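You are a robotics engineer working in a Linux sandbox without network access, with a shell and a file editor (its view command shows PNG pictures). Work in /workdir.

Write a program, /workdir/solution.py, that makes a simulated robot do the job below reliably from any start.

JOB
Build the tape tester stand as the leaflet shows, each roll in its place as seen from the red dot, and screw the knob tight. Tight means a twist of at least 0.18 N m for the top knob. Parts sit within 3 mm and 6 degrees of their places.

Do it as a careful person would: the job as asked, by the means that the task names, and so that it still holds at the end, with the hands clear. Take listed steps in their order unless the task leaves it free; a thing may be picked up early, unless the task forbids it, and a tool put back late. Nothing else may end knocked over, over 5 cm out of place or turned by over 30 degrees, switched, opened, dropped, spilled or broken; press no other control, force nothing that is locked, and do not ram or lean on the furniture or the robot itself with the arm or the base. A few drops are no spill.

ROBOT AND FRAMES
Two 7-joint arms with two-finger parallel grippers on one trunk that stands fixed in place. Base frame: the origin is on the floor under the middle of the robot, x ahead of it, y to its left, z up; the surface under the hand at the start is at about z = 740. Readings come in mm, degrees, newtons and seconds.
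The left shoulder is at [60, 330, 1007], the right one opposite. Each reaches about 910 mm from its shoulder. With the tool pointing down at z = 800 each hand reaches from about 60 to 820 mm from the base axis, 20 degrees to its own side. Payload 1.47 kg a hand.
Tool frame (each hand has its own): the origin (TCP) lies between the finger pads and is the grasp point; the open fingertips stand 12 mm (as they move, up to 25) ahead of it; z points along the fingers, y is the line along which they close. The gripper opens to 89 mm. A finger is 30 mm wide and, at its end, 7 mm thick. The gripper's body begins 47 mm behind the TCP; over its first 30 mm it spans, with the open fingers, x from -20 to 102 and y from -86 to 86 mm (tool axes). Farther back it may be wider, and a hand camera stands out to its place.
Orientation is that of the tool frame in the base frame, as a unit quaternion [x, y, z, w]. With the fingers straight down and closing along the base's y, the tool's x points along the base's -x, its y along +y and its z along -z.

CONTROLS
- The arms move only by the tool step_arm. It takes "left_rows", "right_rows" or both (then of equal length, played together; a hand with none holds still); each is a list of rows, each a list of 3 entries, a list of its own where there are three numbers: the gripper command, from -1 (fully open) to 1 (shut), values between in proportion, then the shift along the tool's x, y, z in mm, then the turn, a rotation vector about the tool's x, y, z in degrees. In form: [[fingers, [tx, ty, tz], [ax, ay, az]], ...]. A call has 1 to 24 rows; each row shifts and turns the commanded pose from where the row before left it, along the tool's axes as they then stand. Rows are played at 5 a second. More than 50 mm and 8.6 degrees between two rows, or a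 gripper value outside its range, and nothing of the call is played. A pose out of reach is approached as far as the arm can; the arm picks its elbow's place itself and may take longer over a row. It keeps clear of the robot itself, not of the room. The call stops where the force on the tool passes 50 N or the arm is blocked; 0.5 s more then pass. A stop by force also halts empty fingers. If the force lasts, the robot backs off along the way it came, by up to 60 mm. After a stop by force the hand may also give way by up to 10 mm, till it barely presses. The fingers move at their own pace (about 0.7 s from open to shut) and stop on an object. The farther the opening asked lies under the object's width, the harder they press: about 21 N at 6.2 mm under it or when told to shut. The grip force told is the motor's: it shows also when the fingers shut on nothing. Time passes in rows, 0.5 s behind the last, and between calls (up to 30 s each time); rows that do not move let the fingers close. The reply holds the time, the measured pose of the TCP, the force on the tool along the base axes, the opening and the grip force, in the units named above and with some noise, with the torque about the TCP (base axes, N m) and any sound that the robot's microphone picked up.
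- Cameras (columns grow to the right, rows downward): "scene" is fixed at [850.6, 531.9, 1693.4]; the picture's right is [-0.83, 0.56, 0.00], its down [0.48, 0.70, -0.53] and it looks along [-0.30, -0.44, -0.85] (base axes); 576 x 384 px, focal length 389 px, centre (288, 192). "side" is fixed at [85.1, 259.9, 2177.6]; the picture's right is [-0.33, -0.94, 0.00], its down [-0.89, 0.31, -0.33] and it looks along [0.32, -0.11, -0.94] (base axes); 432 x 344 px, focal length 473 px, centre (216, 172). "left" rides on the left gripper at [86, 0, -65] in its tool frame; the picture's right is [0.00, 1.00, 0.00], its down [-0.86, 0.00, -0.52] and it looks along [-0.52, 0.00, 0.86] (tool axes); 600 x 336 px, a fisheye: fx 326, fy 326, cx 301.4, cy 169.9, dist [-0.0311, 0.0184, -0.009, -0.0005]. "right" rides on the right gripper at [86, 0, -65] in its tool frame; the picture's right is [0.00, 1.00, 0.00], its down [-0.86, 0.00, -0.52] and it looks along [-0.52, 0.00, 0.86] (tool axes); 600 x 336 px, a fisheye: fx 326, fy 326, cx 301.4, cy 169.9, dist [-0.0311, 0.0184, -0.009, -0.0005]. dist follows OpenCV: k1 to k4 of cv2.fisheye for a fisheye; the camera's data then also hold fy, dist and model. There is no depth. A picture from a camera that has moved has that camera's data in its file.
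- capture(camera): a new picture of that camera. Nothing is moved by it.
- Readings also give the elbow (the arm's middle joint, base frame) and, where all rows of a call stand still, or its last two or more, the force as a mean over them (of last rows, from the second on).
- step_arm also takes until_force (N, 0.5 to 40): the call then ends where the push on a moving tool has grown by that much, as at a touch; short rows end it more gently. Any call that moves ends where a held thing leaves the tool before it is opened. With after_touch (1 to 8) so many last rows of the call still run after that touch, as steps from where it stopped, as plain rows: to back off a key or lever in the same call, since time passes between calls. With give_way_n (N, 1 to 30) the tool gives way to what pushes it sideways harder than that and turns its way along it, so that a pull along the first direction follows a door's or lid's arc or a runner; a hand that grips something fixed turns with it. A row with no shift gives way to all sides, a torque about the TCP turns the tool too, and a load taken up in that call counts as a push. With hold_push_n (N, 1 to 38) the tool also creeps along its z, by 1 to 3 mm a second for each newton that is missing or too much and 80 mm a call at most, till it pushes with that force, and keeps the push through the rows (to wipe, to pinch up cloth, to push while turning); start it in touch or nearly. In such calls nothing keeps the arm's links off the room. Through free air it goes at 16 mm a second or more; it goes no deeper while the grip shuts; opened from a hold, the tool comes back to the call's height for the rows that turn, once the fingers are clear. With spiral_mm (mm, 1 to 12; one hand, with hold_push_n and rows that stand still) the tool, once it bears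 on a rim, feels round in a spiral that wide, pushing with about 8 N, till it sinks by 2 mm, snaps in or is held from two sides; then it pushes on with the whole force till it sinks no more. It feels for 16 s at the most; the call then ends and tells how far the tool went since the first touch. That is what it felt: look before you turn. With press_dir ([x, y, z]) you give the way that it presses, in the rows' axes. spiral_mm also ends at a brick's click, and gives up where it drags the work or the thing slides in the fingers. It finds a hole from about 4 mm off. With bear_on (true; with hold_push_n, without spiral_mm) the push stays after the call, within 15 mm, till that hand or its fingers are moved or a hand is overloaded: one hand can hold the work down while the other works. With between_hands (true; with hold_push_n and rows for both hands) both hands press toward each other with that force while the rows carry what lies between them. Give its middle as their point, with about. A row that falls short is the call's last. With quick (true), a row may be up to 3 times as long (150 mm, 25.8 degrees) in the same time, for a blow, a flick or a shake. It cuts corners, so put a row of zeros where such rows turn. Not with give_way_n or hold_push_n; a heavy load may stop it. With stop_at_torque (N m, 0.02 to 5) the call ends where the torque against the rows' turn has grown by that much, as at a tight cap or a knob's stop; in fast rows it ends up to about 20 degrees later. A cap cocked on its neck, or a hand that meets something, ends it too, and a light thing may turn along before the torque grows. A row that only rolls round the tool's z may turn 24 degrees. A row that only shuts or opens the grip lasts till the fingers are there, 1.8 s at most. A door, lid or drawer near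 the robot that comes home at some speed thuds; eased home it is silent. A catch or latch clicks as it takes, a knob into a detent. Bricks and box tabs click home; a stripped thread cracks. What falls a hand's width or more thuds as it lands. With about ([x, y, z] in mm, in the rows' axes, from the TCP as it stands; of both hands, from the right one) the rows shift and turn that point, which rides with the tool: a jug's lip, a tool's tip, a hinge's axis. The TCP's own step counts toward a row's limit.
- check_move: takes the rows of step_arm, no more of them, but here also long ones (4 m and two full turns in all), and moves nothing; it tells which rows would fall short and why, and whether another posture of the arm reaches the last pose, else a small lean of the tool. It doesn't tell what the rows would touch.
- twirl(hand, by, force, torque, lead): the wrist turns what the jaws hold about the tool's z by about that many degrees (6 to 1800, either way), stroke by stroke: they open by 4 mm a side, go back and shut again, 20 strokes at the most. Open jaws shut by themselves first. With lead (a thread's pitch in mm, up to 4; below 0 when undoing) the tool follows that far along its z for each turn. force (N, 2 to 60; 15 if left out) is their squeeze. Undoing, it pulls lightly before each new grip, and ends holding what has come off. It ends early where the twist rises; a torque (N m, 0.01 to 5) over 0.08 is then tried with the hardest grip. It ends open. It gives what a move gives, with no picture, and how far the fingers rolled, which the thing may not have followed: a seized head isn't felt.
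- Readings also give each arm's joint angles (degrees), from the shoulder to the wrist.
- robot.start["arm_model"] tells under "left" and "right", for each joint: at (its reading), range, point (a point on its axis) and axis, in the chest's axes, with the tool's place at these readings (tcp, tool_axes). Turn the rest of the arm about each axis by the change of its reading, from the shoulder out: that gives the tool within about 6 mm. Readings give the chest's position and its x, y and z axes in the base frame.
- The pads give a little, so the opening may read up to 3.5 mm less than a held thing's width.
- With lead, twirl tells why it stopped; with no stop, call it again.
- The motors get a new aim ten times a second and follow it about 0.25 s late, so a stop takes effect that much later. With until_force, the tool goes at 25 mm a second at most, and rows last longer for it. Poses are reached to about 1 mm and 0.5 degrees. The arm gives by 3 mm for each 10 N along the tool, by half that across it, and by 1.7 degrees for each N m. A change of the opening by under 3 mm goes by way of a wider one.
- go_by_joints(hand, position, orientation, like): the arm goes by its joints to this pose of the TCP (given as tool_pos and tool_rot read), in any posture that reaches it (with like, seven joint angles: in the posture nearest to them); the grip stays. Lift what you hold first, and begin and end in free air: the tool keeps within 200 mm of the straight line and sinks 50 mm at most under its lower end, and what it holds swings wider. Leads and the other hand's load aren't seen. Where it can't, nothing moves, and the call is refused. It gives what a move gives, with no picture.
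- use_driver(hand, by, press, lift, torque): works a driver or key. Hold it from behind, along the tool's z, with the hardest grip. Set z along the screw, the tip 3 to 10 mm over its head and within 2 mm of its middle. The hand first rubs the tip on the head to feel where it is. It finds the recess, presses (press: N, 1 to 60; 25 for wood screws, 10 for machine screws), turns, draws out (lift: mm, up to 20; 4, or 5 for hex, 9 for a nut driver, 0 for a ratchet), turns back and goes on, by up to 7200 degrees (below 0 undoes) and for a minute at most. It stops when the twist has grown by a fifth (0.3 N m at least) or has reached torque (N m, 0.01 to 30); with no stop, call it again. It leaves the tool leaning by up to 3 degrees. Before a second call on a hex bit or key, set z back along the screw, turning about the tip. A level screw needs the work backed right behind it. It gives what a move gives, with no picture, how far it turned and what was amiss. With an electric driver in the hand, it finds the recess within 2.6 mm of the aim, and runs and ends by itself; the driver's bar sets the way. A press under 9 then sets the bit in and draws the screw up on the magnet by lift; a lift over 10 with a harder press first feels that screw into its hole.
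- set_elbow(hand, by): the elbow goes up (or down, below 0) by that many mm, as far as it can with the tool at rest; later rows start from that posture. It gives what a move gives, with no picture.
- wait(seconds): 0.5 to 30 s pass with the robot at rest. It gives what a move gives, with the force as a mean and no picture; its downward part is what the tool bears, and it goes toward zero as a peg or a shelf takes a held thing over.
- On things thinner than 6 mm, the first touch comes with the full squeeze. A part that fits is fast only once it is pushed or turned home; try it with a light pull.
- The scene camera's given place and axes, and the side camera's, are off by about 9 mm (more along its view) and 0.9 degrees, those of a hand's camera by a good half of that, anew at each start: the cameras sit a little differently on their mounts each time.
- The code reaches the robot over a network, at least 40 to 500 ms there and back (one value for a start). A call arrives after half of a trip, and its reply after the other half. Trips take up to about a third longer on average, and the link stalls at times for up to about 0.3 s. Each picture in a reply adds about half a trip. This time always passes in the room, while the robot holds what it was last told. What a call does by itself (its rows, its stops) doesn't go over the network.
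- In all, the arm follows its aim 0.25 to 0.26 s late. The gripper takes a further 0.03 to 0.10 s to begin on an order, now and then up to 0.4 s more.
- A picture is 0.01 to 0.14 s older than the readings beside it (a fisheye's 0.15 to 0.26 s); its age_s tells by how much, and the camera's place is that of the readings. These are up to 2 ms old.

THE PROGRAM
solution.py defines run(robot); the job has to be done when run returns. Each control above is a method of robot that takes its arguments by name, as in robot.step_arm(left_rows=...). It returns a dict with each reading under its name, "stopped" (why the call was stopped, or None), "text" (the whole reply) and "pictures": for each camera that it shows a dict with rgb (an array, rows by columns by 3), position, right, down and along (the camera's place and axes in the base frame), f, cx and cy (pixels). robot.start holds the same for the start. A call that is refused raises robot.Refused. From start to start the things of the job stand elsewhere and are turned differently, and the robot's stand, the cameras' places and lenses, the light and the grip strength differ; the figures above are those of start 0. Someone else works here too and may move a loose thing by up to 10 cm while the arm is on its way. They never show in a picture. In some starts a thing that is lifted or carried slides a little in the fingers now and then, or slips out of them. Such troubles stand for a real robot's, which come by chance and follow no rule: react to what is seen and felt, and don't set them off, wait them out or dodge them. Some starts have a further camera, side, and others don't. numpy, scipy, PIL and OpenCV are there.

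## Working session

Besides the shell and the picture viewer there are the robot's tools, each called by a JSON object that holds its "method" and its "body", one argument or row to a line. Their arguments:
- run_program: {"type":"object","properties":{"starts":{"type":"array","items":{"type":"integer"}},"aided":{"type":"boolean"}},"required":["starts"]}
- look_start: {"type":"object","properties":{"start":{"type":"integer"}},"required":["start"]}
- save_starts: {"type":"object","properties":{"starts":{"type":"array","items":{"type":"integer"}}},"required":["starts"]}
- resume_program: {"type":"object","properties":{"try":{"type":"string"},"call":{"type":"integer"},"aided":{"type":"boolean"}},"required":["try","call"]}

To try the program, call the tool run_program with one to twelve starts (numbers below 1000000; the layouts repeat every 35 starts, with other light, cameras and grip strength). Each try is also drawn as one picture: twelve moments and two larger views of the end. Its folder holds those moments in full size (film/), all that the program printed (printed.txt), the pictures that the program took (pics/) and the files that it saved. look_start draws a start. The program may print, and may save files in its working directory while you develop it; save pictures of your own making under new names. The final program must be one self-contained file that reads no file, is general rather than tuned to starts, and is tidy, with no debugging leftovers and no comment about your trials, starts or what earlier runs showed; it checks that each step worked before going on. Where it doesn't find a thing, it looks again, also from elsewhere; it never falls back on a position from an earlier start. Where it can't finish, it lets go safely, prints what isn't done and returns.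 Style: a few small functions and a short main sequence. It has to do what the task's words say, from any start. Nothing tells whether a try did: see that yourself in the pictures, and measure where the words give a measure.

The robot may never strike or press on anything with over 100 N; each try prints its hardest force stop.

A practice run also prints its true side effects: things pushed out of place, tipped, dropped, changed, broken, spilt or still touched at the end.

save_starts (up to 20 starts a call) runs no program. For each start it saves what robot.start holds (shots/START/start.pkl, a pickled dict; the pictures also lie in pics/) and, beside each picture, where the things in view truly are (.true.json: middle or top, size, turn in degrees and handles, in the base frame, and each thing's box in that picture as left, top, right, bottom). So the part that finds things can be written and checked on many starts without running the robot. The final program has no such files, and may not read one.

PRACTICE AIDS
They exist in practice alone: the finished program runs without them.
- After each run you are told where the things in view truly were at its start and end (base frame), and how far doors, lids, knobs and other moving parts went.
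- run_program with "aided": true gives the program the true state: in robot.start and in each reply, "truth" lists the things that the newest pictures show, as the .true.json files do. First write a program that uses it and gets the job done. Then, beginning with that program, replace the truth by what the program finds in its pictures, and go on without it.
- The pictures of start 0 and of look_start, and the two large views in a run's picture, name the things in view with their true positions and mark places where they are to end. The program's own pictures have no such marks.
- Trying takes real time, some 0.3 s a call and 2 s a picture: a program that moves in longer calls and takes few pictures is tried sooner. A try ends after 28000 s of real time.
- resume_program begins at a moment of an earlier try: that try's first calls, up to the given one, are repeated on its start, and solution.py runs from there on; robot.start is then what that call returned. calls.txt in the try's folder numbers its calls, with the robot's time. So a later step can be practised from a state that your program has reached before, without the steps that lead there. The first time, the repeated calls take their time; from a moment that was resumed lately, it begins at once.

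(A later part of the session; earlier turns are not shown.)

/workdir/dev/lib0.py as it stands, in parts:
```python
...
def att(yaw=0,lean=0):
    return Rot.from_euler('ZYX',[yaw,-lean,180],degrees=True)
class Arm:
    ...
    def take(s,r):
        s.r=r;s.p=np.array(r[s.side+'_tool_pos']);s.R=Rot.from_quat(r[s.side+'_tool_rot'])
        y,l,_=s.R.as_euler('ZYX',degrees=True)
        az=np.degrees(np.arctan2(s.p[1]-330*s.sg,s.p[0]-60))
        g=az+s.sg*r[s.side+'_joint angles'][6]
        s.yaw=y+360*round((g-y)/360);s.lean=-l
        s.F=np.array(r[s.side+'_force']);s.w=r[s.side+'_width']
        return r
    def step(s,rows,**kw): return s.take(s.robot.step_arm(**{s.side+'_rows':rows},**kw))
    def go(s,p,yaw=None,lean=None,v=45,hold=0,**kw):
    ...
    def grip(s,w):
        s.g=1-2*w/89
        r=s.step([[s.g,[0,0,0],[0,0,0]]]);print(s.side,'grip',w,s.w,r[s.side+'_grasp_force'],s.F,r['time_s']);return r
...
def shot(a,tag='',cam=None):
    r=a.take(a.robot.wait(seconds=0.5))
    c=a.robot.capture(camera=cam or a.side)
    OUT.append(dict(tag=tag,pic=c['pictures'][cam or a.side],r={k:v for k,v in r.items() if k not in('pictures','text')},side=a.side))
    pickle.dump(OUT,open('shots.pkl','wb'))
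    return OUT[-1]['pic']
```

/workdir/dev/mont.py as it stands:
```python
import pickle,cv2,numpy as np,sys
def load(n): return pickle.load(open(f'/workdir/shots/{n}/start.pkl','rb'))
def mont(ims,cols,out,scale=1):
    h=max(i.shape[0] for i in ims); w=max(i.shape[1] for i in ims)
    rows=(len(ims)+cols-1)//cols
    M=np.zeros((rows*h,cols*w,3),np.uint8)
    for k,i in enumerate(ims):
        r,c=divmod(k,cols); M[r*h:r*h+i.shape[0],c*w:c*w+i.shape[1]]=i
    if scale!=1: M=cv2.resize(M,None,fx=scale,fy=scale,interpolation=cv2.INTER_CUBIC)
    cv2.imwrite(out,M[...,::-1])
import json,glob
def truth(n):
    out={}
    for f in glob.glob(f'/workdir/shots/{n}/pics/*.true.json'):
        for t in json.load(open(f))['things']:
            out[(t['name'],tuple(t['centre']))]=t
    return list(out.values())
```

{"method": "run_program", "body": {
  "starts": [0]
}}

```text
start 0: the program ran to its end; ended at 107 s after 99 calls; force stops 0; side effects: none; picture: runs/005_start0/film.png
truly, at the start (base frame, mm): tester stand foot middle [523.0, 44.0, 817.0], turned -88.0 degrees; wooden peg middle [527.0, 314.0, 763.0], turned -164.0 degrees; red tester roll middle [756.0, -23.0, 750.0], turned 89.0 degrees; wooden peg middle [644.0, 390.0, 763.0], turned -135.0 degrees; yellow tester roll middle [704.0, -351.0, 750.0], turned 175.0 degrees; wooden peg middle [406.0, 326.0, 759.0], turned 48.0 degrees; green tester roll middle [471.0, -166.0, 750.0], turned -62.0 degrees; wooden peg middle [585.0, 199.0, 759.0], turned -97.0 degrees; blue tester roll middle [696.0, -124.0, 754.0], turned 29.0 degrees; round shelf middle [699.0, 175.0, 765.0], turned -90.0 degrees; wooden peg middle [390.0, 82.0, 759.0], turned 165.0 degrees; pink tester roll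 middle [380.0, -57.0, 750.0], turned -41.0 degrees; wooden peg middle [403.0, 185.0, 759.0], turned -131.0 degrees; orange tester roll middle [721.0, -262.0, 754.0], turned -111.0 degrees; wooden peg middle [676.0, -20.0, 759.0], turned 32.0 degrees; teal tester roll middle [390.0, -228.0, 750.0], turned 129.0 degrees
truly, at the end (base frame, mm): tester stand foot middle [523.0, 44.0, 817.0], turned -88.0 degrees; wooden peg middle [527.0, 314.0, 763.0], turned -164.0 degrees; red tester roll middle [756.0, -23.0, 750.0], turned 89.0 degrees; wooden peg middle [644.0, 390.0, 763.0], turned -135.0 degrees; yellow tester roll middle [704.0, -351.0, 750.0], turned 175.0 degrees; wooden peg middle [406.0, 326.0, 759.0], turned 48.0 degrees; green tester roll middle [471.0, -166.0, 750.0], turned -62.0 degrees; wooden peg middle [585.0, 199.0, 759.0], turned -97.0 degrees; blue tester roll middle [696.0, -124.0, 754.0], turned 29.0 degrees; round shelf middle [699.0, 175.0, 765.0], turned -90.0 degrees; wooden peg middle [390.0, 82.0, 759.0], turned 165.0 degrees; pink tester roll middle [380.0, -57.0, 750.0], turned -41.0 degrees; wooden peg middle [403.0, 185.0, 759.0], turned -131.0 degrees; orange tester roll middle [721.0, -262.0, 754.0], turned -111.0 degrees; wooden peg middle [676.0, -20.0, 759.0], turned 32.0 degrees; teal tester roll middle [390.0, -228.0, 750.0], turned 129.0 degrees
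eft go [560. 230. 920.] 90 0 err [-0.8 -0.7 -2.4] [ 0.32 -0.    0.16] None 75.4 F [-0.9  0.2  0.1] w 88.6 [80.6, 49.6, -88.7, 109.3, 51.7, 76.4, 66.7]
left go [450. 230. 980.] 90 40 err [0.1 2.3 2.8] [ 0.28  0.08 -0.07] None 77.2 F [0.3 1.2 0.4] w 88.6 [107.4, 71.0, -103.9, 117.6, 28.0, 83.7, 77.9]
right go [ 450.    0. 1000.] 0 0 err [ -3.4 -33.2   5.2] [-0.11  0.11  2.86] None 79.5 F [ 0.7 -1.2  0.5] w 88.8 [19.7, 2.2, 18.1, 108.1, -0.6, 69.8, 35.1]
right go [450.   0. 930.] 0 0 err [ -3.6 -33.   74.2] [-0.11  0.11  2.98] None 80.3 F [-0.4 -0.5 -0.3] w 88.8 [19.7, 2.3, 18.1, 108.2, -0.6, 69.6, 35.1]
right grip 89 88.8 0.0 [ 0.2  0.2 -0.6] 81.1
right go [450.   0. 930.] 0 0 err [ -3.6 -33.   74.3] [-0.11  0.11  2.98] None 81.9 F [-0.4  1.4  0.6] w 88.8 [19.7, 2.3, 18.1, 108.2, -0.6, 69.7, 35.1]
right go [450.   0. 930.] 45 0 err [ -3.6 -33.   74.3] [ -0.15   0.06 -42.02] None 84.0 F [-0.1  0.2 -0.8] w 88.8 [19.7, 2.3, 18.1, 108.2, -0.6, 69.7, 35.1]
right go [450.   0. 930.] 90 0 err [ -3.6 -33.   74.3] [ -0.18   0.   -87.02] None 86.0 F [-0.2  0.2  0.2] w 88.8 [19.7, 2.3, 18.1, 108.2, -0.6, 69.7, 35.1]
right go [450.   0. 930.] 135 0 err [ -3.6 -33.   74.3] [  -0.19   -0.08 -132.02] None 88.0 F [ 0.1 -0.1 -0.6] w 88.8 [19.7, 2.3, 18.1, 108.2, -0.6, 69.7, 35.1]
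right go [450.   0. 930.] 180 0 err [ -3.6 -33.   74.3] [  -0.18   -0.18 -177.02] None 90.0 F [ 0.2  0.3 -0.2] w 88.8 [19.7, 2.3, 18.1, 108.2, -0.6, 69.7, 35.1]
right grip 45 44.8 0.2 [-0.3 -0.1 -0.2] 92.4
right go [450.   0. 930.] 0 0 err [ -3.6 -33.   74.3] [-0.11  0.11  2.98] None 93.2 F [ 0.5  0.1 -0.6] w 44.8 [19.7, 2.3, 18.1, 108.2, -0.6, 69.7, 35.1]
right go [450.   0. 930.] 90 0 err [ -3.6 -33.   74.3] [ -0.18   0.   -87.02] None 95.2 F [0.6 0.  0.1] w 44.8 [19.7, 2.3, 18.1, 108.2, -0.6, 69.7, 35.1]
right grip 26 25.9 0.0 [ 0.  -0.4  0.4] 97.5
right go [450.   0. 930.] 0 0 err [ -3.6 -33.   74.3] [-0.11  0.11  2.98] None 98.2 F [ 0.2 -0.1 -0.3] w 25.9 [19.7, 2.3, 18.1, 108.2, -0.6, 69.7, 35.1]
right go [450.   0. 930.] 90 0 err [ -3.6 -33.   74.3] [ -0.18   0.   -87.02] None 100.2 F [0.1 1.  0.3] w 25.9 [19.7, 2.3, 18.1, 108.2, -0.6, 69.7, 35.1]
right grip 0 0.0 17.3 [-0.1 -0.6 -0.1] 102.5
right go [450.   0. 930.] 0 0 err [ -3.6 -33.   74.3] [-0.11  0.11  2.98] None 103.3 F [-0.2 -0.4 -0.8] w 0.0 [19.7, 2.3, 18.1, 108.2, -0.6, 69.7, 35.1]
right go [450.   0. 930.] 90 0 err [ -3.6 -33.   74.3] [ -0.18   0.   -87.02] None 105.3 F [0.1 0.9 0.2] w 0.0 [19.7, 2.3, 18.1, 108.2, -0.6, 69.7, 35.1]
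```

```bash
cd /workdir; head -36 runs/005_start0/printed.txt; python3 - <<'E'
import sys; sys.path.insert(0,'dev')
from mont import *
S=pickle.load(open('runs/005_start0/shots.pkl','rb'))
mont([s['pic']['rgb'] for s in S[:12]],3,'view/a.png',1.05)
E
```

```text
left go [ 450.  300. 1050.] -20 0 err [ 0.5  0.6 -0.5] [ 0.23 -0.04  0.08] None 4.7 F [ 0.  -0.3  0.5] w 88.6 [60.9, -26.6, -46.1, 120.0, -18.9, 79.7, 1.6]
left go [ 450.  300. 1050.] -20 0 err [ 0.3 -0.2  0.2] [ 0.11 -0.02 -0.15] None 5.5 F [-0.2 -1.3 -0.4] w 88.6 [60.9, -26.6, -45.9, 120.0, -19.0, 79.8, 1.6]
left go [ 450.  300. 1050.] -20 0 err [ 0.3 -0.2  0.1] [ 0.11 -0.02 -0.15] None 6.3 F [-0.3  0.9  0.5] w 88.6 [60.9, -26.6, -45.9, 120.0, -19.0, 79.8, 1.6]
left go [ 450.  300. 1050.] -20 0 err [-0.8  0.5  0.3] [-0.38 -0.17 -0.04] None 7.1 F [-0.3 -0.2  0.1] w 88.6 [60.6, -26.9, -45.3, 120.3, -19.5, 79.7, 2.0]
[ 449.2  300.5 1050.3]
[ 449.2  300.5 1050.3]
[ 449.2  300.5 1050.3]
zero [ 449.2  300.5 1050.3]
zero [ 449.2  300.5 1050.3]
zero [ 449.2  300.5 1050.3]
0.3 [ 448.6  299.5 1050.3]
0.3 [ 449.8  299.2 1050.2]
0.3 [ 450.3  299.9 1050.3]
0.3 [ 450.9  299.  1050.3]
0.3 [ 450.9  299.1 1050.3]
0.3 [ 450.9  299.1 1050.3]
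10 [ 447.3  289.5 1050.3]
10 [ 451.2  298.5 1050.2]
10 [ 447.3  290.6 1050.1]
10 [ 450.4  298.6 1050.3]
10 [ 447.2  290.4 1048.9]
10 [ 449.5  299.4 1049.1]
right go [ 400. -330. 1050.] 30 0 err [-0.8  0.8 -0.9] [ 0.03 -0.11  0.27] None 26.6 F [ 0.3 -0.3 -0.6] w 88.8 [10.1, -27.8, -7.9, 129.5, -3.8, 77.9, -26.4]
left go [523.  44. 950.] -150 0 err [2.5 1.3 0.6] [0.22 0.06 0.27] None 30.6 F [0.2 0.2 0. ] w 88.6 [74.8, 22.5, -50.7, 99.6, 18.6, 67.0, -130.9]
left go [523.  44. 950.] -90 0 err [-0.6 -0.3 -0.1] [ 0.08 -0.08 -0.08] None 34.0 F [0.2 0.2 0.5] w 88.6 [83.7, 27.4, -62.4, 99.9, 26.0, 68.8, -76.0]
left go [523.  44. 950.] -20 0 err [ 0.6 -0.1  0. ] [-0.04 -0.23  0.42] None 37.6 F [ 0.  -0.7 -0.5] w 88.6 [90.0, 36.3, -74.2, 99.0, 36.6, 73.2, -12.2]
left go [523.  44. 950.] 60 0 err [0.3 0.2 0.8] [ 0.26  0.02 -0.41] None 41.4 F [ 0.2 -0.6 -0.1] w 88.6 [93.1, 49.4, -86.0, 97.5, 49.9, 81.9, 59.5]
left go [523.  44. 950.] 120 0 err [ 0.   0.5 -1.4] [ 0.1  -0.06  0.25] None 44.8 F [0.1 0.6 0.1] w 88.6 [92.9, 57.9, -92.2, 96.7, 57.7, 88.3, 116.3]
left go [523.  44. 930.] -20 20 err [-0.8 -0.9  0.1] [ 0.05 -0.13  0.13] None 50.3 F [0.  0.  0.5] w 88.6 [111.3, 33.0, -84.8, 121.9, 45.4, 41.6, -17.8]
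left go [523.  44. 960.] -20 -20 err [0.5 0.5 0.9] [ 0.11 -0.25  0.1 ] None 53.3 F [ 0.2 -1.   0.4] w 88.6 [64.6, 46.7, -59.9, 68.5, 36.0, 104.5, -9.5]
left go [590. 110. 950.] -120 0 err [ 0.3 -0.8  0.5] [ 0.31 -0.08 -0.25] None 57.7 F [-0.4 -1.2  0.4] w 88.6 [61.7, 29.3, -49.6, 91.2, 23.3, 70.7, -112.4]
left go [590. 110. 850.] -120 0 err [ 0.3  0.7 -1. ] [-0.   0.  -0.1] None 58.9 F [-1.  -0.3 -0.2] w 88.6 [59.9, 35.6, -45.1, 99.6, 29.4, 57.3, -116.3]
left go [590. 110. 950.] -120 0 err [ 0.1 -0.7  0.1] [ 0.06 -0.1   0.26] None 61.5 F [-0.1  0.1 -0.5] w 88.6 [61.7, 29.0, -49.3, 91.7, 23.0, 70.1, -111.8]
left go [690. 175. 850.] -90 0 err [1.2 0.9 2.3] [-0.    0.49  0.16] None 63.6 F [-0.2  0.1  0.1] w 88.6 [43.0, 51.6, -46.3, 74.0, 36.6, 69.5, -94.5]
left go [690. 175. 850.] 0 10 err [-0.9  0.2 -1.8] [ 0.47  0.02 -0.07] None 67.8 F [ 0.1  0.4 -0.4] w 88.6 [58.2, 54.1, -61.7, 88.4, 53.3, 58.7, -14.6]
left go [690. 175. 850.] 90 0 err [ 1.1  0.4 -0.5] [-0.16 -0.16  0.32] None 72.8 F [-0.4  0.5  0.1] w 88.6 [51.6, 64.1, -68.6, 72.1, 58.1, 79.9, 77.7]
```

View /workdir/view/a.png

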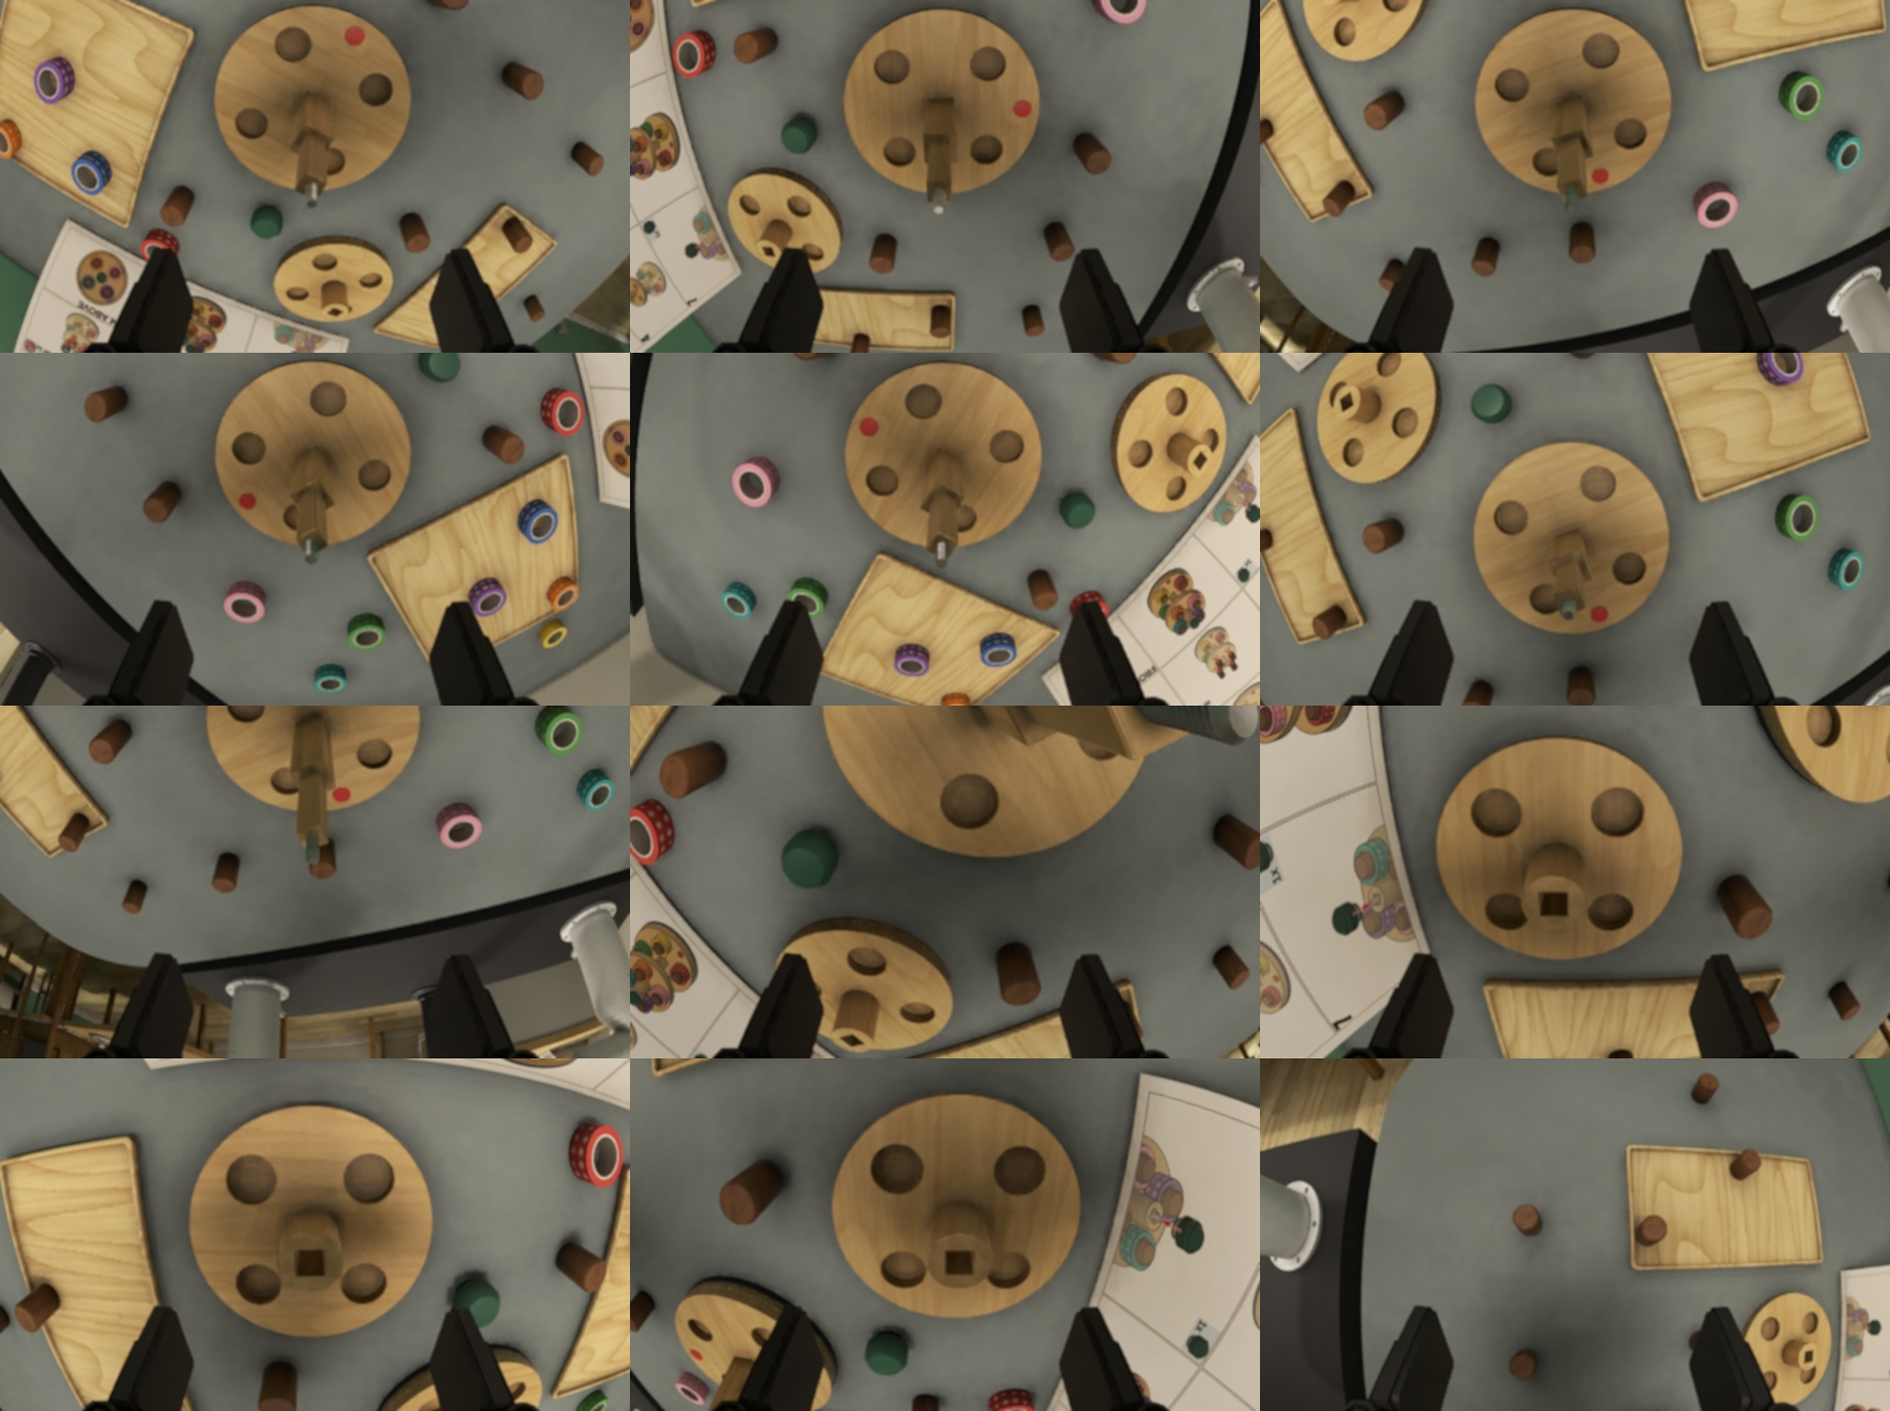

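View /workdir/runs/005_start0/film.png

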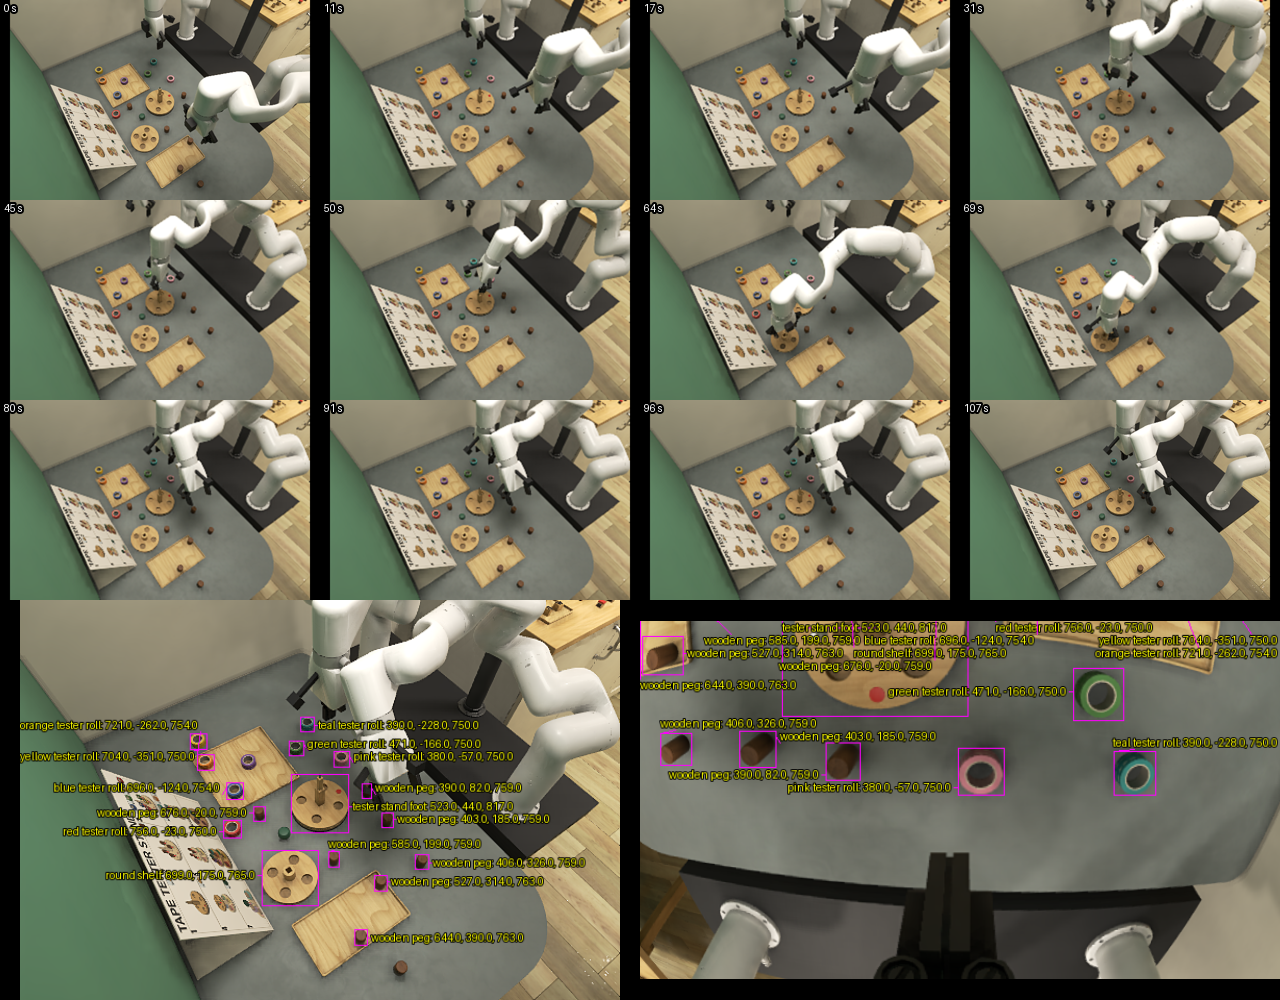

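```bash
cd /workdir; cat > dev/geo.py <<'E'
import numpy as np, cv2, pickle
from scipy.spatial.transform import Rotation as Rot
from scipy.optimize import least_squares
from scipy.ndimage import map_coordinates, gaussian_filter
np.set_printoptions(suppress=True,precision=2,linewidth=200)
class Cam:
    def __init__(s,pic,m=np.zeros(6)):
        s.pic=pic;A=np.array([pic['right'],pic['down'],pic['along']])
        s.pos=pic['position']+m[:3]@A; s.A=Rot.from_rotvec(m[3:6],degrees=True).as_matrix().T@A
        s.f=pic['f']*(1+(m[6] if len(m)>6 else 0)/100);s.c=np.array([pic['cx'],pic['cy']])+(m[7:9] if len(m)>7 else 0);s.k=pic.get('dist')
    def px(s,P):
        q=(np.asarray(P,float)-s.pos)@s.A.T
        if s.k is None: return q[...,:2]/q[...,2:]*s.f+s.c
        r=np.hypot(q[...,0],q[...,1])+1e-9;t=np.arctan2(r,q[...,2]);t2=t*t;k=s.k
        td=t*(1+t2*(k[0]+t2*(k[1]+t2*(k[2]+t2*k[3]))))
        return q[...,:2]*(td/r*s.f)[...,None]+s.c
    def ray(s,uv):
        x=(np.asarray(uv,float)-s.c)/s.f
        if s.k is None: d=np.concatenate([x,np.ones_like(x[...,:1])],-1)
        else:
            td=np.linalg.norm(x,axis=-1)+1e-9;t=td.copy();k=s.k
            for _ in range(8):
                t2=t*t;t=td/(1+t2*(k[0]+t2*(k[1]+t2*(k[2]+t2*k[3]))))
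            d=np.concatenate([x*(np.sin(t)/td)[...,None],np.cos(t)[...,None]],-1)
        return d@s.A
    def at(s,uv,z):
        d=s.ray(uv);return s.pos+d*((z-s.pos[2])/d[...,2])[...,None]
def circ(c,r,n):
    a=np.arange(n)*2*np.pi/n
    return np.asarray(c,float)+r*np.stack([np.cos(a),np.sin(a),0*a],1)
def search(img,uv,nrm,rad):
    t=np.arange(-rad,rad+.01,.25)
    P=uv[:,None]+nrm[:,None]*t[None,:,None]
    v=map_coordinates(img,[P[...,1],P[...,0]],order=1,mode='nearest')
    g=np.gradient(gaussian_filter(v,(0,3),mode='nearest'),axis=1)*4
    i=g.argmax(1);ok=(i>0)&(i<len(t)-1);i=np.clip(i,1,len(t)-2);k=np.arange(len(i))
    a,b,c=g[k,i-1],g[k,i],g[k,i+1]
    off=t[i]+.25*.5*(a-c)/np.minimum(a-2*b+c,-1e-9)
    ok&=(uv[:,0]>3)&(uv[:,0]<img.shape[1]-4)&(uv[:,1]>3)&(uv[:,1]<img.shape[0]-4)
    return uv+nrm*off[:,None],b*ok
def nrms(uv,sign=1):
    t=np.roll(uv,-1,0)-np.roll(uv,1,0);n=np.stack([t[:,1],-t[:,0]],1);n/=np.linalg.norm(n,axis=1)[:,None]
    if ((uv-uv.mean(0))*n).sum()<0:n=-n
    return n*sign
E
cat > dev/ba1.py <<'E'
import sys; sys.path.insert(0,'dev')
from geo import *
from mont import mont
S=pickle.load(open('runs/005_start0/shots.pkl','rb'))
views=[(s['pic'],'f') for s in S[:7]]+[(s['pic'],'s') for s in S[8:11]]
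names='mx my mz rx ry rz df cx cy fx fy fz fyaw fR frho fr drho dr sx sy sz syaw sR srho sr bz br'.split()
x0=np.array([0,0,0,0,0,0,0,0,0, 523,44,760,-88,78,47,14,62,6, 699,175,752,-90,67.5,42,14,791,15.])
def model(x,k):
    if k=='f':
        c=x[9:12];y=np.radians(x[12]);out=[(circ(c,x[13],120),'rim')]
        for j in range(4):
            a=y+np.pi/4+j*np.pi/2;out.append((circ(c+x[14]*np.array([np.cos(a),np.sin(a),0]),x[15],30),'hole'))
        a=y-np.pi/2;out.append((circ(c+x[16]*np.array([np.cos(a),np.sin(a),0]),x[17],16),'dot'))
    else:
        c=x[18:21];y=np.radians(x[21]);out=[(circ(c,x[22],120),'rim')]
        for j in range(4):
            a=y+np.pi/4+j*np.pi/2;out.append((circ(c+x[23]*np.array([np.cos(a),np.sin(a),0]),x[24],30),'hole'))
    return out
def chan(pic,kind):
    im=pic['rgb'].astype(float)
    return {'rim':-(im[...,0]-im[...,2]),'hole':im[...,0],'dot':im[...,1]-im[...,0]}[kind]
x=x0.copy()
free=np.array([n not in ('df','cx','cy','bz','br') for n in names]) if len(sys.argv)<2 else np.array([n not in ('bz','br') for n in names])
for rad in (10,10,6,3,2,2):
    obs=[]
    for pic,k in views:
        cam=Cam(pic,x[:9]);o=[]
        for P,kind in model(x,k):
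            uv=cam.px(P);n=nrms(uv);q,w=search(chan(pic,kind),uv,n,rad);o.append((q,n,w>3))
        obs.append([np.concatenate(a) for a in zip(*o)])
    def res(y):
        xx=x.copy();xx[free]=y;r=[]
        for (pic,k),(q,n,w) in zip(views,obs):
            uv=Cam(pic,xx[:9]).px(np.concatenate([P for P,_ in model(xx,k)]));r.append(((uv-q)*n).sum(1)[w])
        return np.concatenate(r)
    sol=least_squares(res,x[free],loss='cauchy',f_scale=rad/6);x[free]=sol.x
    print(rad,np.median(abs(sol.fun)),len(sol.fun))
print({n:round(float(v),2) for n,v in zip(names,x)})
sd=np.sqrt(np.diag(np.linalg.inv(sol.jac.T@sol.jac)))*.3;print(dict(zip(np.array(names)[free].tolist(),sd.round(2).tolist())))
# per view residual offset
for (pic,k),(q,n,w) in zip(views,obs):
    P=np.concatenate([P for P,_ in model(x,k)]);cam=Cam(pic,x[:9])
    s=least_squares(lambda d:((cam.px(P+d)-q)*n).sum(1)[w],np.zeros(3),loss='cauchy',f_scale=.3);print(k,s.x,np.median(abs(s.fun)))
np.save('dev/x005.npy',x)
E
python3 dev/ba1.py; python3 dev/ba1.py free | sed -n 7,8p;python3 dev/ba1.py >/dev/null
```

```text
10 0.2514923800853143 2341
10 0.14027068681931718 2357
6 0.13785745183680484 2342
3 0.13513633845780057 2317
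2 0.11801826775092401 2310
2 0.11795647665740844 2310
{'mx': 1.27, 'my': -0.57, 'mz': -2.87, 'rx': 0.35, 'ry': 0.39, 'rz': 0.0, 'df': 0.0, 'cx': 0.0, 'cy': 0.0, 'fx': 523.42, 'fy': 44.21, 'fz': 760.54, 'fyaw': -88.56, 'fR': 79.0, 'frho': 51.48, 'fr': 13.6, 'drho': 65.18, 'dr': 7.13, 'sx': 699.21, 'sy': 175.26, 'sz': 753.0, 'syaw': -90.13, 'sR': 69.76, 'srho': 44.32, 'sr': 13.56, 'bz': 791.0, 'br': 15.0}
{'mx': 0.06, 'my': 0.18, 'mz': 0.35, 'rx': 0.03, 'ry': 0.02, 'rz': 0.02, 'fx': 0.01, 'fy': 0.01, 'fz': 0.77, 'fyaw': 0.03, 'fR': 0.31, 'frho': 0.2, 'fr': 0.05, 'drho': 0.26, 'dr': 0.05, 'sx': 0.03, 'sy': 0.01, 'sz': 0.4, 'syaw': 0.03, 'sR': 0.26, 'srho': 0.16, 'sr': 0.05}
f [ 0.   -0.09 -0.05] 0.10106226629264584
f [-0.04 -0.02 -0.18] 0.07869655252004537
f [-0.09 -0.04  0.13] 0.09447508070434937
f [-0.    0.13 -0.02] 0.10009135672981401
f [ 0.13 -0.05  0.05] 0.0975619514744724
f [0.07 0.06 0.07] 0.08992395177512517
f [-0.17  0.13 -0.21] 0.09883268651295468
s [ 0.02  0.03 -0.09] 0.07337367383284409
s [-0.08 -0.04 -0.11] 0.09408000455779339
s [0.03 0.14 0.22] 0.09483026907719463
{'mx': 1.16, 'my': -0.06, 'mz': 2.35, 'rx': 0.36, 'ry': 0.01, 'rz': -0.03, 'df': -1.68, 'cx': -2.22, 'cy': 0.33, 'fx': 523.42, 'fy': 44.21, 'fz': 761.62, 'fyaw': -88.55, 'fR': 78.57, 'frho': 51.17, 'fr': 13.53, 'drho': 64.82, 'dr': 7.1, 'sx': 699.11, 'sy': 175.27, 'sz': 754.01, 'syaw': -90.09, 'sR': 68.7, 'srho': 43.62, 'sr': 13.35, 'bz': 791.0, 'br': 15.0}
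{'mx': 0.06, 'my': 0.27, 'mz': 0.9, 'rx': 0.22, 'ry': 0.15, 'rz': 0.02, 'df': 0.26, 'cx': 0.83, 'cy': 1.38, 'fx': 0.01, 'fy': 0.01, 'fz': 0.77, 'fyaw': 0.03, 'fR': 0.31, 'frho': 0.2, 'fr': 0.05, 'drho': 0.26, 'dr': 0.05, 'sx': 0.04, 'sy': 0.01, 'sz': 0.45, 'syaw': 0.03, 'sR': 0.32, 'srho': 0.21, 'sr': 0.06}
```

```bash
cd /workdir; cat > dev/explore3.py <<'E'
def run(robot):
    L=Arm(robot,'left');R=Arm(robot,'right')
    def gj(a,p,yaw,lean):
        az=np.degrees(np.arctan2(p[1]-330*a.sg,p[0]-60))
        like=[-a.sg*az,0,0,110,0,70,a.sg*(yaw-az)]
        t=a.r['time_s']
        r=a.take(robot.go_by_joints(hand=a.side,position=p,orientation=att(yaw,lean).as_quat().tolist(),like=like))
        print('gj',a.p-p,r['time_s']-t,r[a.side+'_joint angles'],r['stopped'])
    gj(L,[450,300,1050],-20,0)
    gj(R,[450,-100,1000],0,0)
    L.go([450,170,1000],90,-45)
    t=L.r['time_s'];r=L.take(robot.set_elbow(hand='left',by=200));print(r['time_s']-t,r['left_joint angles'],r['left_elbow'],L.p, r['text'][-200:])
    for w in (89,45,26):
        R.grip(w)
        for y in (0,90) if w!=89 else (-90,0,90,180):
            R.go([450,-100,930],y,0);shot(L,'hand')
    R.go([450,-100,860],0,0);shot(L,'hand')
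    R.go([450,-100,860],90,0);shot(L,'hand')
    R.go([450,-100,960],30,0)
    t=R.r['time_s'];r=R.take(robot.set_elbow(hand='right',by=200));print(r['time_s']-t,r['right_joint angles'],r['right_elbow'],R.p)
    print('--- steps down')
    for k in range(8):
        p=R.p;R.step([[R.g,[0,0,3],[0,0,0]]]);print(R.p-p,R.p)
    print('--- until force')
    for k in range(8):
        p=R.p;R.step([[R.g,[0,0,3],[0,0,0]]],until_force=5);print(R.p-p,R.p)
    print('--- tiny')
    for k in range(8):
        p=R.p;R.step([[R.g,[0,0,.05],[0,0,0]]]);print(R.p-p,R.p)
    print('--- with still rows')
    for k in range(8):
        p=R.p;R.step([[R.g,[0,0,3],[0,0,0]]]+[[R.g,[0,0,0],[0,0,0]]]*3);print(R.p-p,R.p)
    print('--- hold push')
    for k in range(2):
        R.go([450,-100,1000],30,0)
        p=R.p;r=R.step([[R.g,[0,0,0],[0,0,0]]]*3,hold_push_n=3);print(R.p-p,R.p,r['stopped'],r['time_s'])
    print(robot.check_move(right_rows=[[-1,[400,0,0],[0,0,0]]]))
E
cat dev/lib0.py dev/explore3.py > solution.py
```

```text
(no output)
```

{"method": "run_program", "body": {
  "starts": [0],
  "aided": true
}}

```text
start 0: the program ran to its end; ended at 97 s after 76 calls; force stops 0; side effects: none; picture: runs/006_start0/film.png
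truly, at the start (base frame, mm): tester stand foot middle [523.0, 44.0, 817.0], turned -88.0 degrees; wooden peg middle [527.0, 314.0, 763.0], turned -164.0 degrees; red tester roll middle [756.0, -23.0, 750.0], turned 89.0 degrees; wooden peg middle [644.0, 390.0, 763.0], turned -135.0 degrees; yellow tester roll middle [704.0, -351.0, 750.0], turned 175.0 degrees; wooden peg middle [406.0, 326.0, 759.0], turned 48.0 degrees; green tester roll middle [471.0, -166.0, 750.0], turned -62.0 degrees; wooden peg middle [585.0, 199.0, 759.0], turned -97.0 degrees; blue tester roll middle [696.0, -124.0, 754.0], turned 29.0 degrees; round shelf middle [699.0, 175.0, 765.0], turned -90.0 degrees; wooden peg middle [390.0, 82.0, 759.0], turned 165.0 degrees; pink tester roll middle [380.0, -57.0, 750.0], turned -41.0 degrees; wooden peg middle [403.0, 185.0, 759.0], turned -131.0 degrees; orange tester roll middle [721.0, -262.0, 754.0], turned -111.0 degrees; wooden peg middle [676.0, -20.0, 759.0], turned 32.0 degrees; teal tester roll middle [390.0, -228.0, 750.0], turned 129.0 degrees
truly, at the end (base frame, mm): tester stand foot middle [523.0, 44.0, 817.0], turned -88.0 degrees; wooden peg middle [527.0, 314.0, 763.0], turned -164.0 degrees; red tester roll middle [756.0, -23.0, 750.0], turned 89.0 degrees; wooden peg middle [644.0, 390.0, 763.0], turned -135.0 degrees; yellow tester roll middle [704.0, -351.0, 750.0], turned 175.0 degrees; wooden peg middle [406.0, 326.0, 759.0], turned 48.0 degrees; green tester roll middle [471.0, -166.0, 750.0], turned -62.0 degrees; wooden peg middle [585.0, 199.0, 759.0], turned -97.0 degrees; blue tester roll middle [696.0, -124.0, 754.0], turned 29.0 degrees; round shelf middle [699.0, 175.0, 765.0], turned -90.0 degrees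; wooden peg middle [390.0, 82.0, 759.0], turned 165.0 degrees; pink tester roll middle [380.0, -57.0, 750.0], turned -41.0 degrees; wooden peg middle [403.0, 185.0, 759.0], turned -131.0 degrees; orange tester roll middle [721.0, -262.0, 754.0], turned -111.0 degrees; wooden peg middle [676.0, -20.0, 759.0], turned 32.0 degrees; teal tester roll middle [390.0, -228.0, 750.0], turned 129.0 degrees
se from here)', 'right hand would fall short': 'row 1 (row 1: the arm is stretched; short by 172.0 mm and 0.0 degrees; no clear posture reaches the last pose from here)', 'truth': [{'name': 'tester stand foot', 'centre': [523.0, 44.0, 817.0], 'size': [156.0, 156.0, 155.0], 'yaw': -88.0, 'tilt': 0, 'foot_top_z': [740.0, 895.0]}, {'name': 'wooden peg', 'centre': [527.0, 314.0, 763.0], 'size': [26.0, 26.0, 38.0], 'yaw': -164.0, 'tilt': 0, 'foot_top_z': [744.0, 782.0]}, {'name': 'red tester roll', 'centre': [756.0, -23.0, 750.0], 'size': [43.0, 43.0, 20.0], 'yaw': 89.0, 'tilt': 0, 'foot_top_z': [740.0, 760.0]}, {'name': 'wooden peg', 'centre': [644.0, 390.0, 763.0], 'size': [26.0, 26.0, 38.0], 'yaw': -135.0, 'tilt': 0, 'foot_top_z': [744.0, 782.0]}, {'name': 'yellow tester roll', 'centre': [704.0, -351.0, 750.0], 'size': [43.0, 43.0, 20.0], 'yaw': 175.0, 'tilt': 0, 'foot_top_z': [740.0, 760.0]}, {'name': 'wooden peg', 'centre': [406.0, 326.0, 759.0], 'size': [26.0, 26.0, 38.0], 'yaw': 48.0, 'tilt': 0, 'foot_top_z': [740.0, 778.0]}, {'name': 'green tester roll', 'centre': [471.0, -166.0, 750.0], 'size': [43.0, 43.0, 20.0], 'yaw': -62.0, 'tilt': 0, 'foot_top_z': [740.0, 760.0]}, {'name': 'wooden peg', 'centre': [585.0, 199.0, 759.0], 'size': [26.0, 26.0, 38.0], 'yaw': -97.0, 'tilt': 0, 'foot_top_z': [740.0, 778.0]}, {'name': 'blue tester roll', 'centre': [696.0, -124.0, 754.0], 'size':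 [43.0, 43.0, 20.0], 'yaw': 29.0, 'tilt': 0, 'foot_top_z': [744.0, 764.0]}, {'name': 'round shelf', 'centre': [699.0, 175.0, 765.0], 'size': [135.0, 135.0, 51.0], 'yaw': -90.0, 'tilt': 0, 'foot_top_z': [740.0, 791.0]}, {'name': 'wooden peg', 'centre': [390.0, 82.0, 759.0], 'size': [26.0, 26.0, 38.0], 'yaw': 165.0, 'tilt': 0, 'foot_top_z': [740.0, 778.0]}, {'name': 'pink tester roll', 'centre': [380.0, -57.0, 750.0], 'size': [43.0, 43.0, 20.0], 'yaw': -41.0, 'tilt': 0, 'foot_top_z': [740.0, 760.0]}, {'name': 'wooden peg', 'centre': [403.0, 185.0, 759.0], 'size': [26.0, 26.0, 38.0], 'yaw': -131.0, 'tilt': 0, 'foot_top_z': [740.0, 778.0]}, {'name': 'orange tester roll', 'centre': [721.0, -262.0, 754.0], 'size': [43.0, 43.0, 20.0], 'yaw': -111.0, 'tilt': 0, 'foot_top_z': [744.0, 764.0]}, {'name': 'wooden peg', 'centre': [676.0, -20.0, 759.0], 'size': [26.0, 26.0, 38.0], 'yaw': 32.0, 'tilt': 0, 'foot_top_z': [740.0, 778.0]}, {'name': 'teal tester roll', 'centre': [390.0, -228.0, 750.0], 'size': [43.0, 43.0, 20.0], 'yaw': 129.0, 'tilt': 0, 'foot_top_z': [740.0, 760.0]}], 'pictures': {}}
```

```bash
cd /workdir; cut -c1-260 runs/006_start0/printed.txt | grep -v "right go"; python3 - <<'E'
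import sys; sys.path.insert(0,'dev')
from mont import *
from geo import *
S=pickle.load(open('runs/006_start0/shots.pkl','rb'))
m=np.load('dev/x005.npy')[:9]
ims=[]
for k in (1,2,0,5,7,8):
    s=S[k];cam=Cam(s['pic'],m);p=np.array(s['r']['right_tool_pos']);R=Rot.from_quat(s['r']['right_tool_rot']).as_matrix()
    ax=0 if abs(R[0,0])>.7 else 1
    sc=2.4
    a,z=np.meshgrid(np.arange(-130,130,1/sc),np.arange(-250,40,1/sc))
    P=p+a[...,None]*R[:,ax]+z[...,None]*R[:,2]
    uv=cam.px(P).astype('f4');im=cv2.remap(s['pic']['rgb'],uv[...,0],uv[...,1],cv2.INTER_CUBIC)
    im=(255*(im/255.)**.7).astype('u1')
    for v in range(-120,130,20):
        X=int((v+130)*sc);im[::4,X]=(255,0,0);cv2.putText(im,str(v),(X-10,12),0,.35,(255,255,0))
    for v in range(-240,40,20):
        Y=int((v+250)*sc);im[Y,::4]=(255,0,0);cv2.putText(im,str(v),(0,Y),0,.35,(255,255,0))
    cv2.putText(im,'xy'[ax]+' w=%g'%s['r']['right_width'],(500,40),0,.6,(255,255,0))
    ims.append(im)
mont(ims,3,'view/a.png')
E
```

```text
gj [-0.1 -0.1 -0.1] 3.4 [4.5, -17.1, -0.1, 120.9, 0.0, 76.2, -15.5] None
gj [-0.6 -0.1  0. ] 7.7 [32.3, -4.4, -1.6, 116.3, -0.3, 68.1, 31.0] None
left go [ 450.  170. 1000.] 90 -45 err [0.2 1.  0.9] [-0.03  0.05 -0.07] None 11.3 F [0.  0.1 0.8] w 88.6 [-0.5, -12.7, 1.2, 133.5, 49.9, 68.6, 67.4]
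0.8999999999999986 [-0.5, -12.8, 1.2, 133.5, 49.8, 68.6, 67.3] [46.3, 328.4, 1301.8] [ 450.   171.1 1000.8] right_joint angles: [32.3, -4.3, -1.6, 116.3, -0.3, 68.1, 30.9]
right_elbow: [85.2, -312.4, 1304.6]
chest position: [-0.1, -0.2, 1007.0]
chest axes: [[1.0, 0.0, 0.0], [0.0, 1.0, 0.0], [0.0, 0.0, 1.0]]
right grip 89 88.8 0.0 [-0.1  0.  -0.5] 13.0
right grip 45 44.7 0.0 [0.  0.6 0. ] 31.1
right grip 26 26.1 0.0 [-0.3  0.6 -1. ] 42.7
0.9000000000000057 [19.9, -3.0, 10.3, 121.3, 0.6, 61.4, -0.2] [93.1, -309.6, 1302.9] [ 450.4 -100.8  961. ]
--- steps down
[ 0.2 -0.1 -3.4] [ 450.6 -100.9  957.6]
[-0.7 -0.8 -2.6] [ 449.9 -101.7  955. ]
[-0.2  1.5 -3.8] [ 449.7 -100.2  951.2]
[ 0.3 -0.3 -3. ] [ 450.  -100.5  948.2]
[-0.2 -0.3 -2.7] [ 449.8 -100.8  945.5]
[-0.5  0.1 -3.2] [ 449.3 -100.7  942.3]
[ 0.3  0.  -3.2] [ 449.6 -100.7  939.1]
[ 0.   0.1 -3. ] [ 449.6 -100.6  936.1]
--- until force
[-0.3 -0.4 -3.3] [ 449.3 -101.   932.8]
[ 0.1  0.3 -2.9] [ 449.4 -100.7  929.9]
[ 0.6  0.7 -2.9] [ 450. -100.  927.]
[-0.5 -0.7 -3. ] [ 449.5 -100.7  924. ]
[ 0.6  0.5 -3. ] [ 450.1 -100.2  921. ]
[-0.4 -0.2 -3. ] [ 449.7 -100.4  918. ]
[ 0.2  0.2 -3. ] [ 449.9 -100.2  915. ]
[ 0.7 -0.2 -2.4] [ 450.6 -100.4  912.6]
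--- tiny
[-0.3  0.2 -0.1] [ 450.3 -100.2  912.5]
[ 0.2 -0.2 -1.1] [ 450.5 -100.4  911.4]
[0. 0. 0.] [ 450.5 -100.4  911.4]
[-0.5 -0.5  0.7] [ 450.  -100.9  912.1]
[ 0.1  0.3 -0.1] [ 450.1 -100.6  912. ]
[-0.1 -0.1  0. ] [ 450.  -100.7  912. ]
[0. 0. 0.] [ 450.  -100.7  912. ]
[0.  0.1 0. ] [ 450.  -100.6  912. ]
--- with still rows
[-0.5 -0.5 -3.2] [ 449.5 -101.1  908.8]
[ 0.7 -0.1 -3.6] [ 450.2 -101.2  905.2]
[-0.1  0.3 -3.1] [ 450.1 -100.9  902.1]
[-0.1 -0.1 -3. ] [ 450.  -101.   899.1]
[ 0.1  0.  -3.1] [ 450.1 -101.   896. ]
[-0.1 -0.1 -1.8] [ 450.  -101.1  894.2]
[-0.2  0.  -3.6] [ 449.8 -101.1  890.6]
[ 0.1  0.2 -2.8] [ 449.9 -100.9  887.8]
--- hold push
[-0.1  0.3 -4. ] [ 450.2 -100.6  994.7] None 95.3
[ 0.2  0.4 -3.6] [449.2 -99.8 996.5] None 97.3
{'stopped': None, 'text': 'right hand would fall short: row 1 (row 1: the arm is stretched; short by 172.0 mm and 0.0 degrees; no clear posture reaches the last pose from here)', 'right hand would fall short': 'row 1 (row 1: the arm is stretched; short by 172.
```

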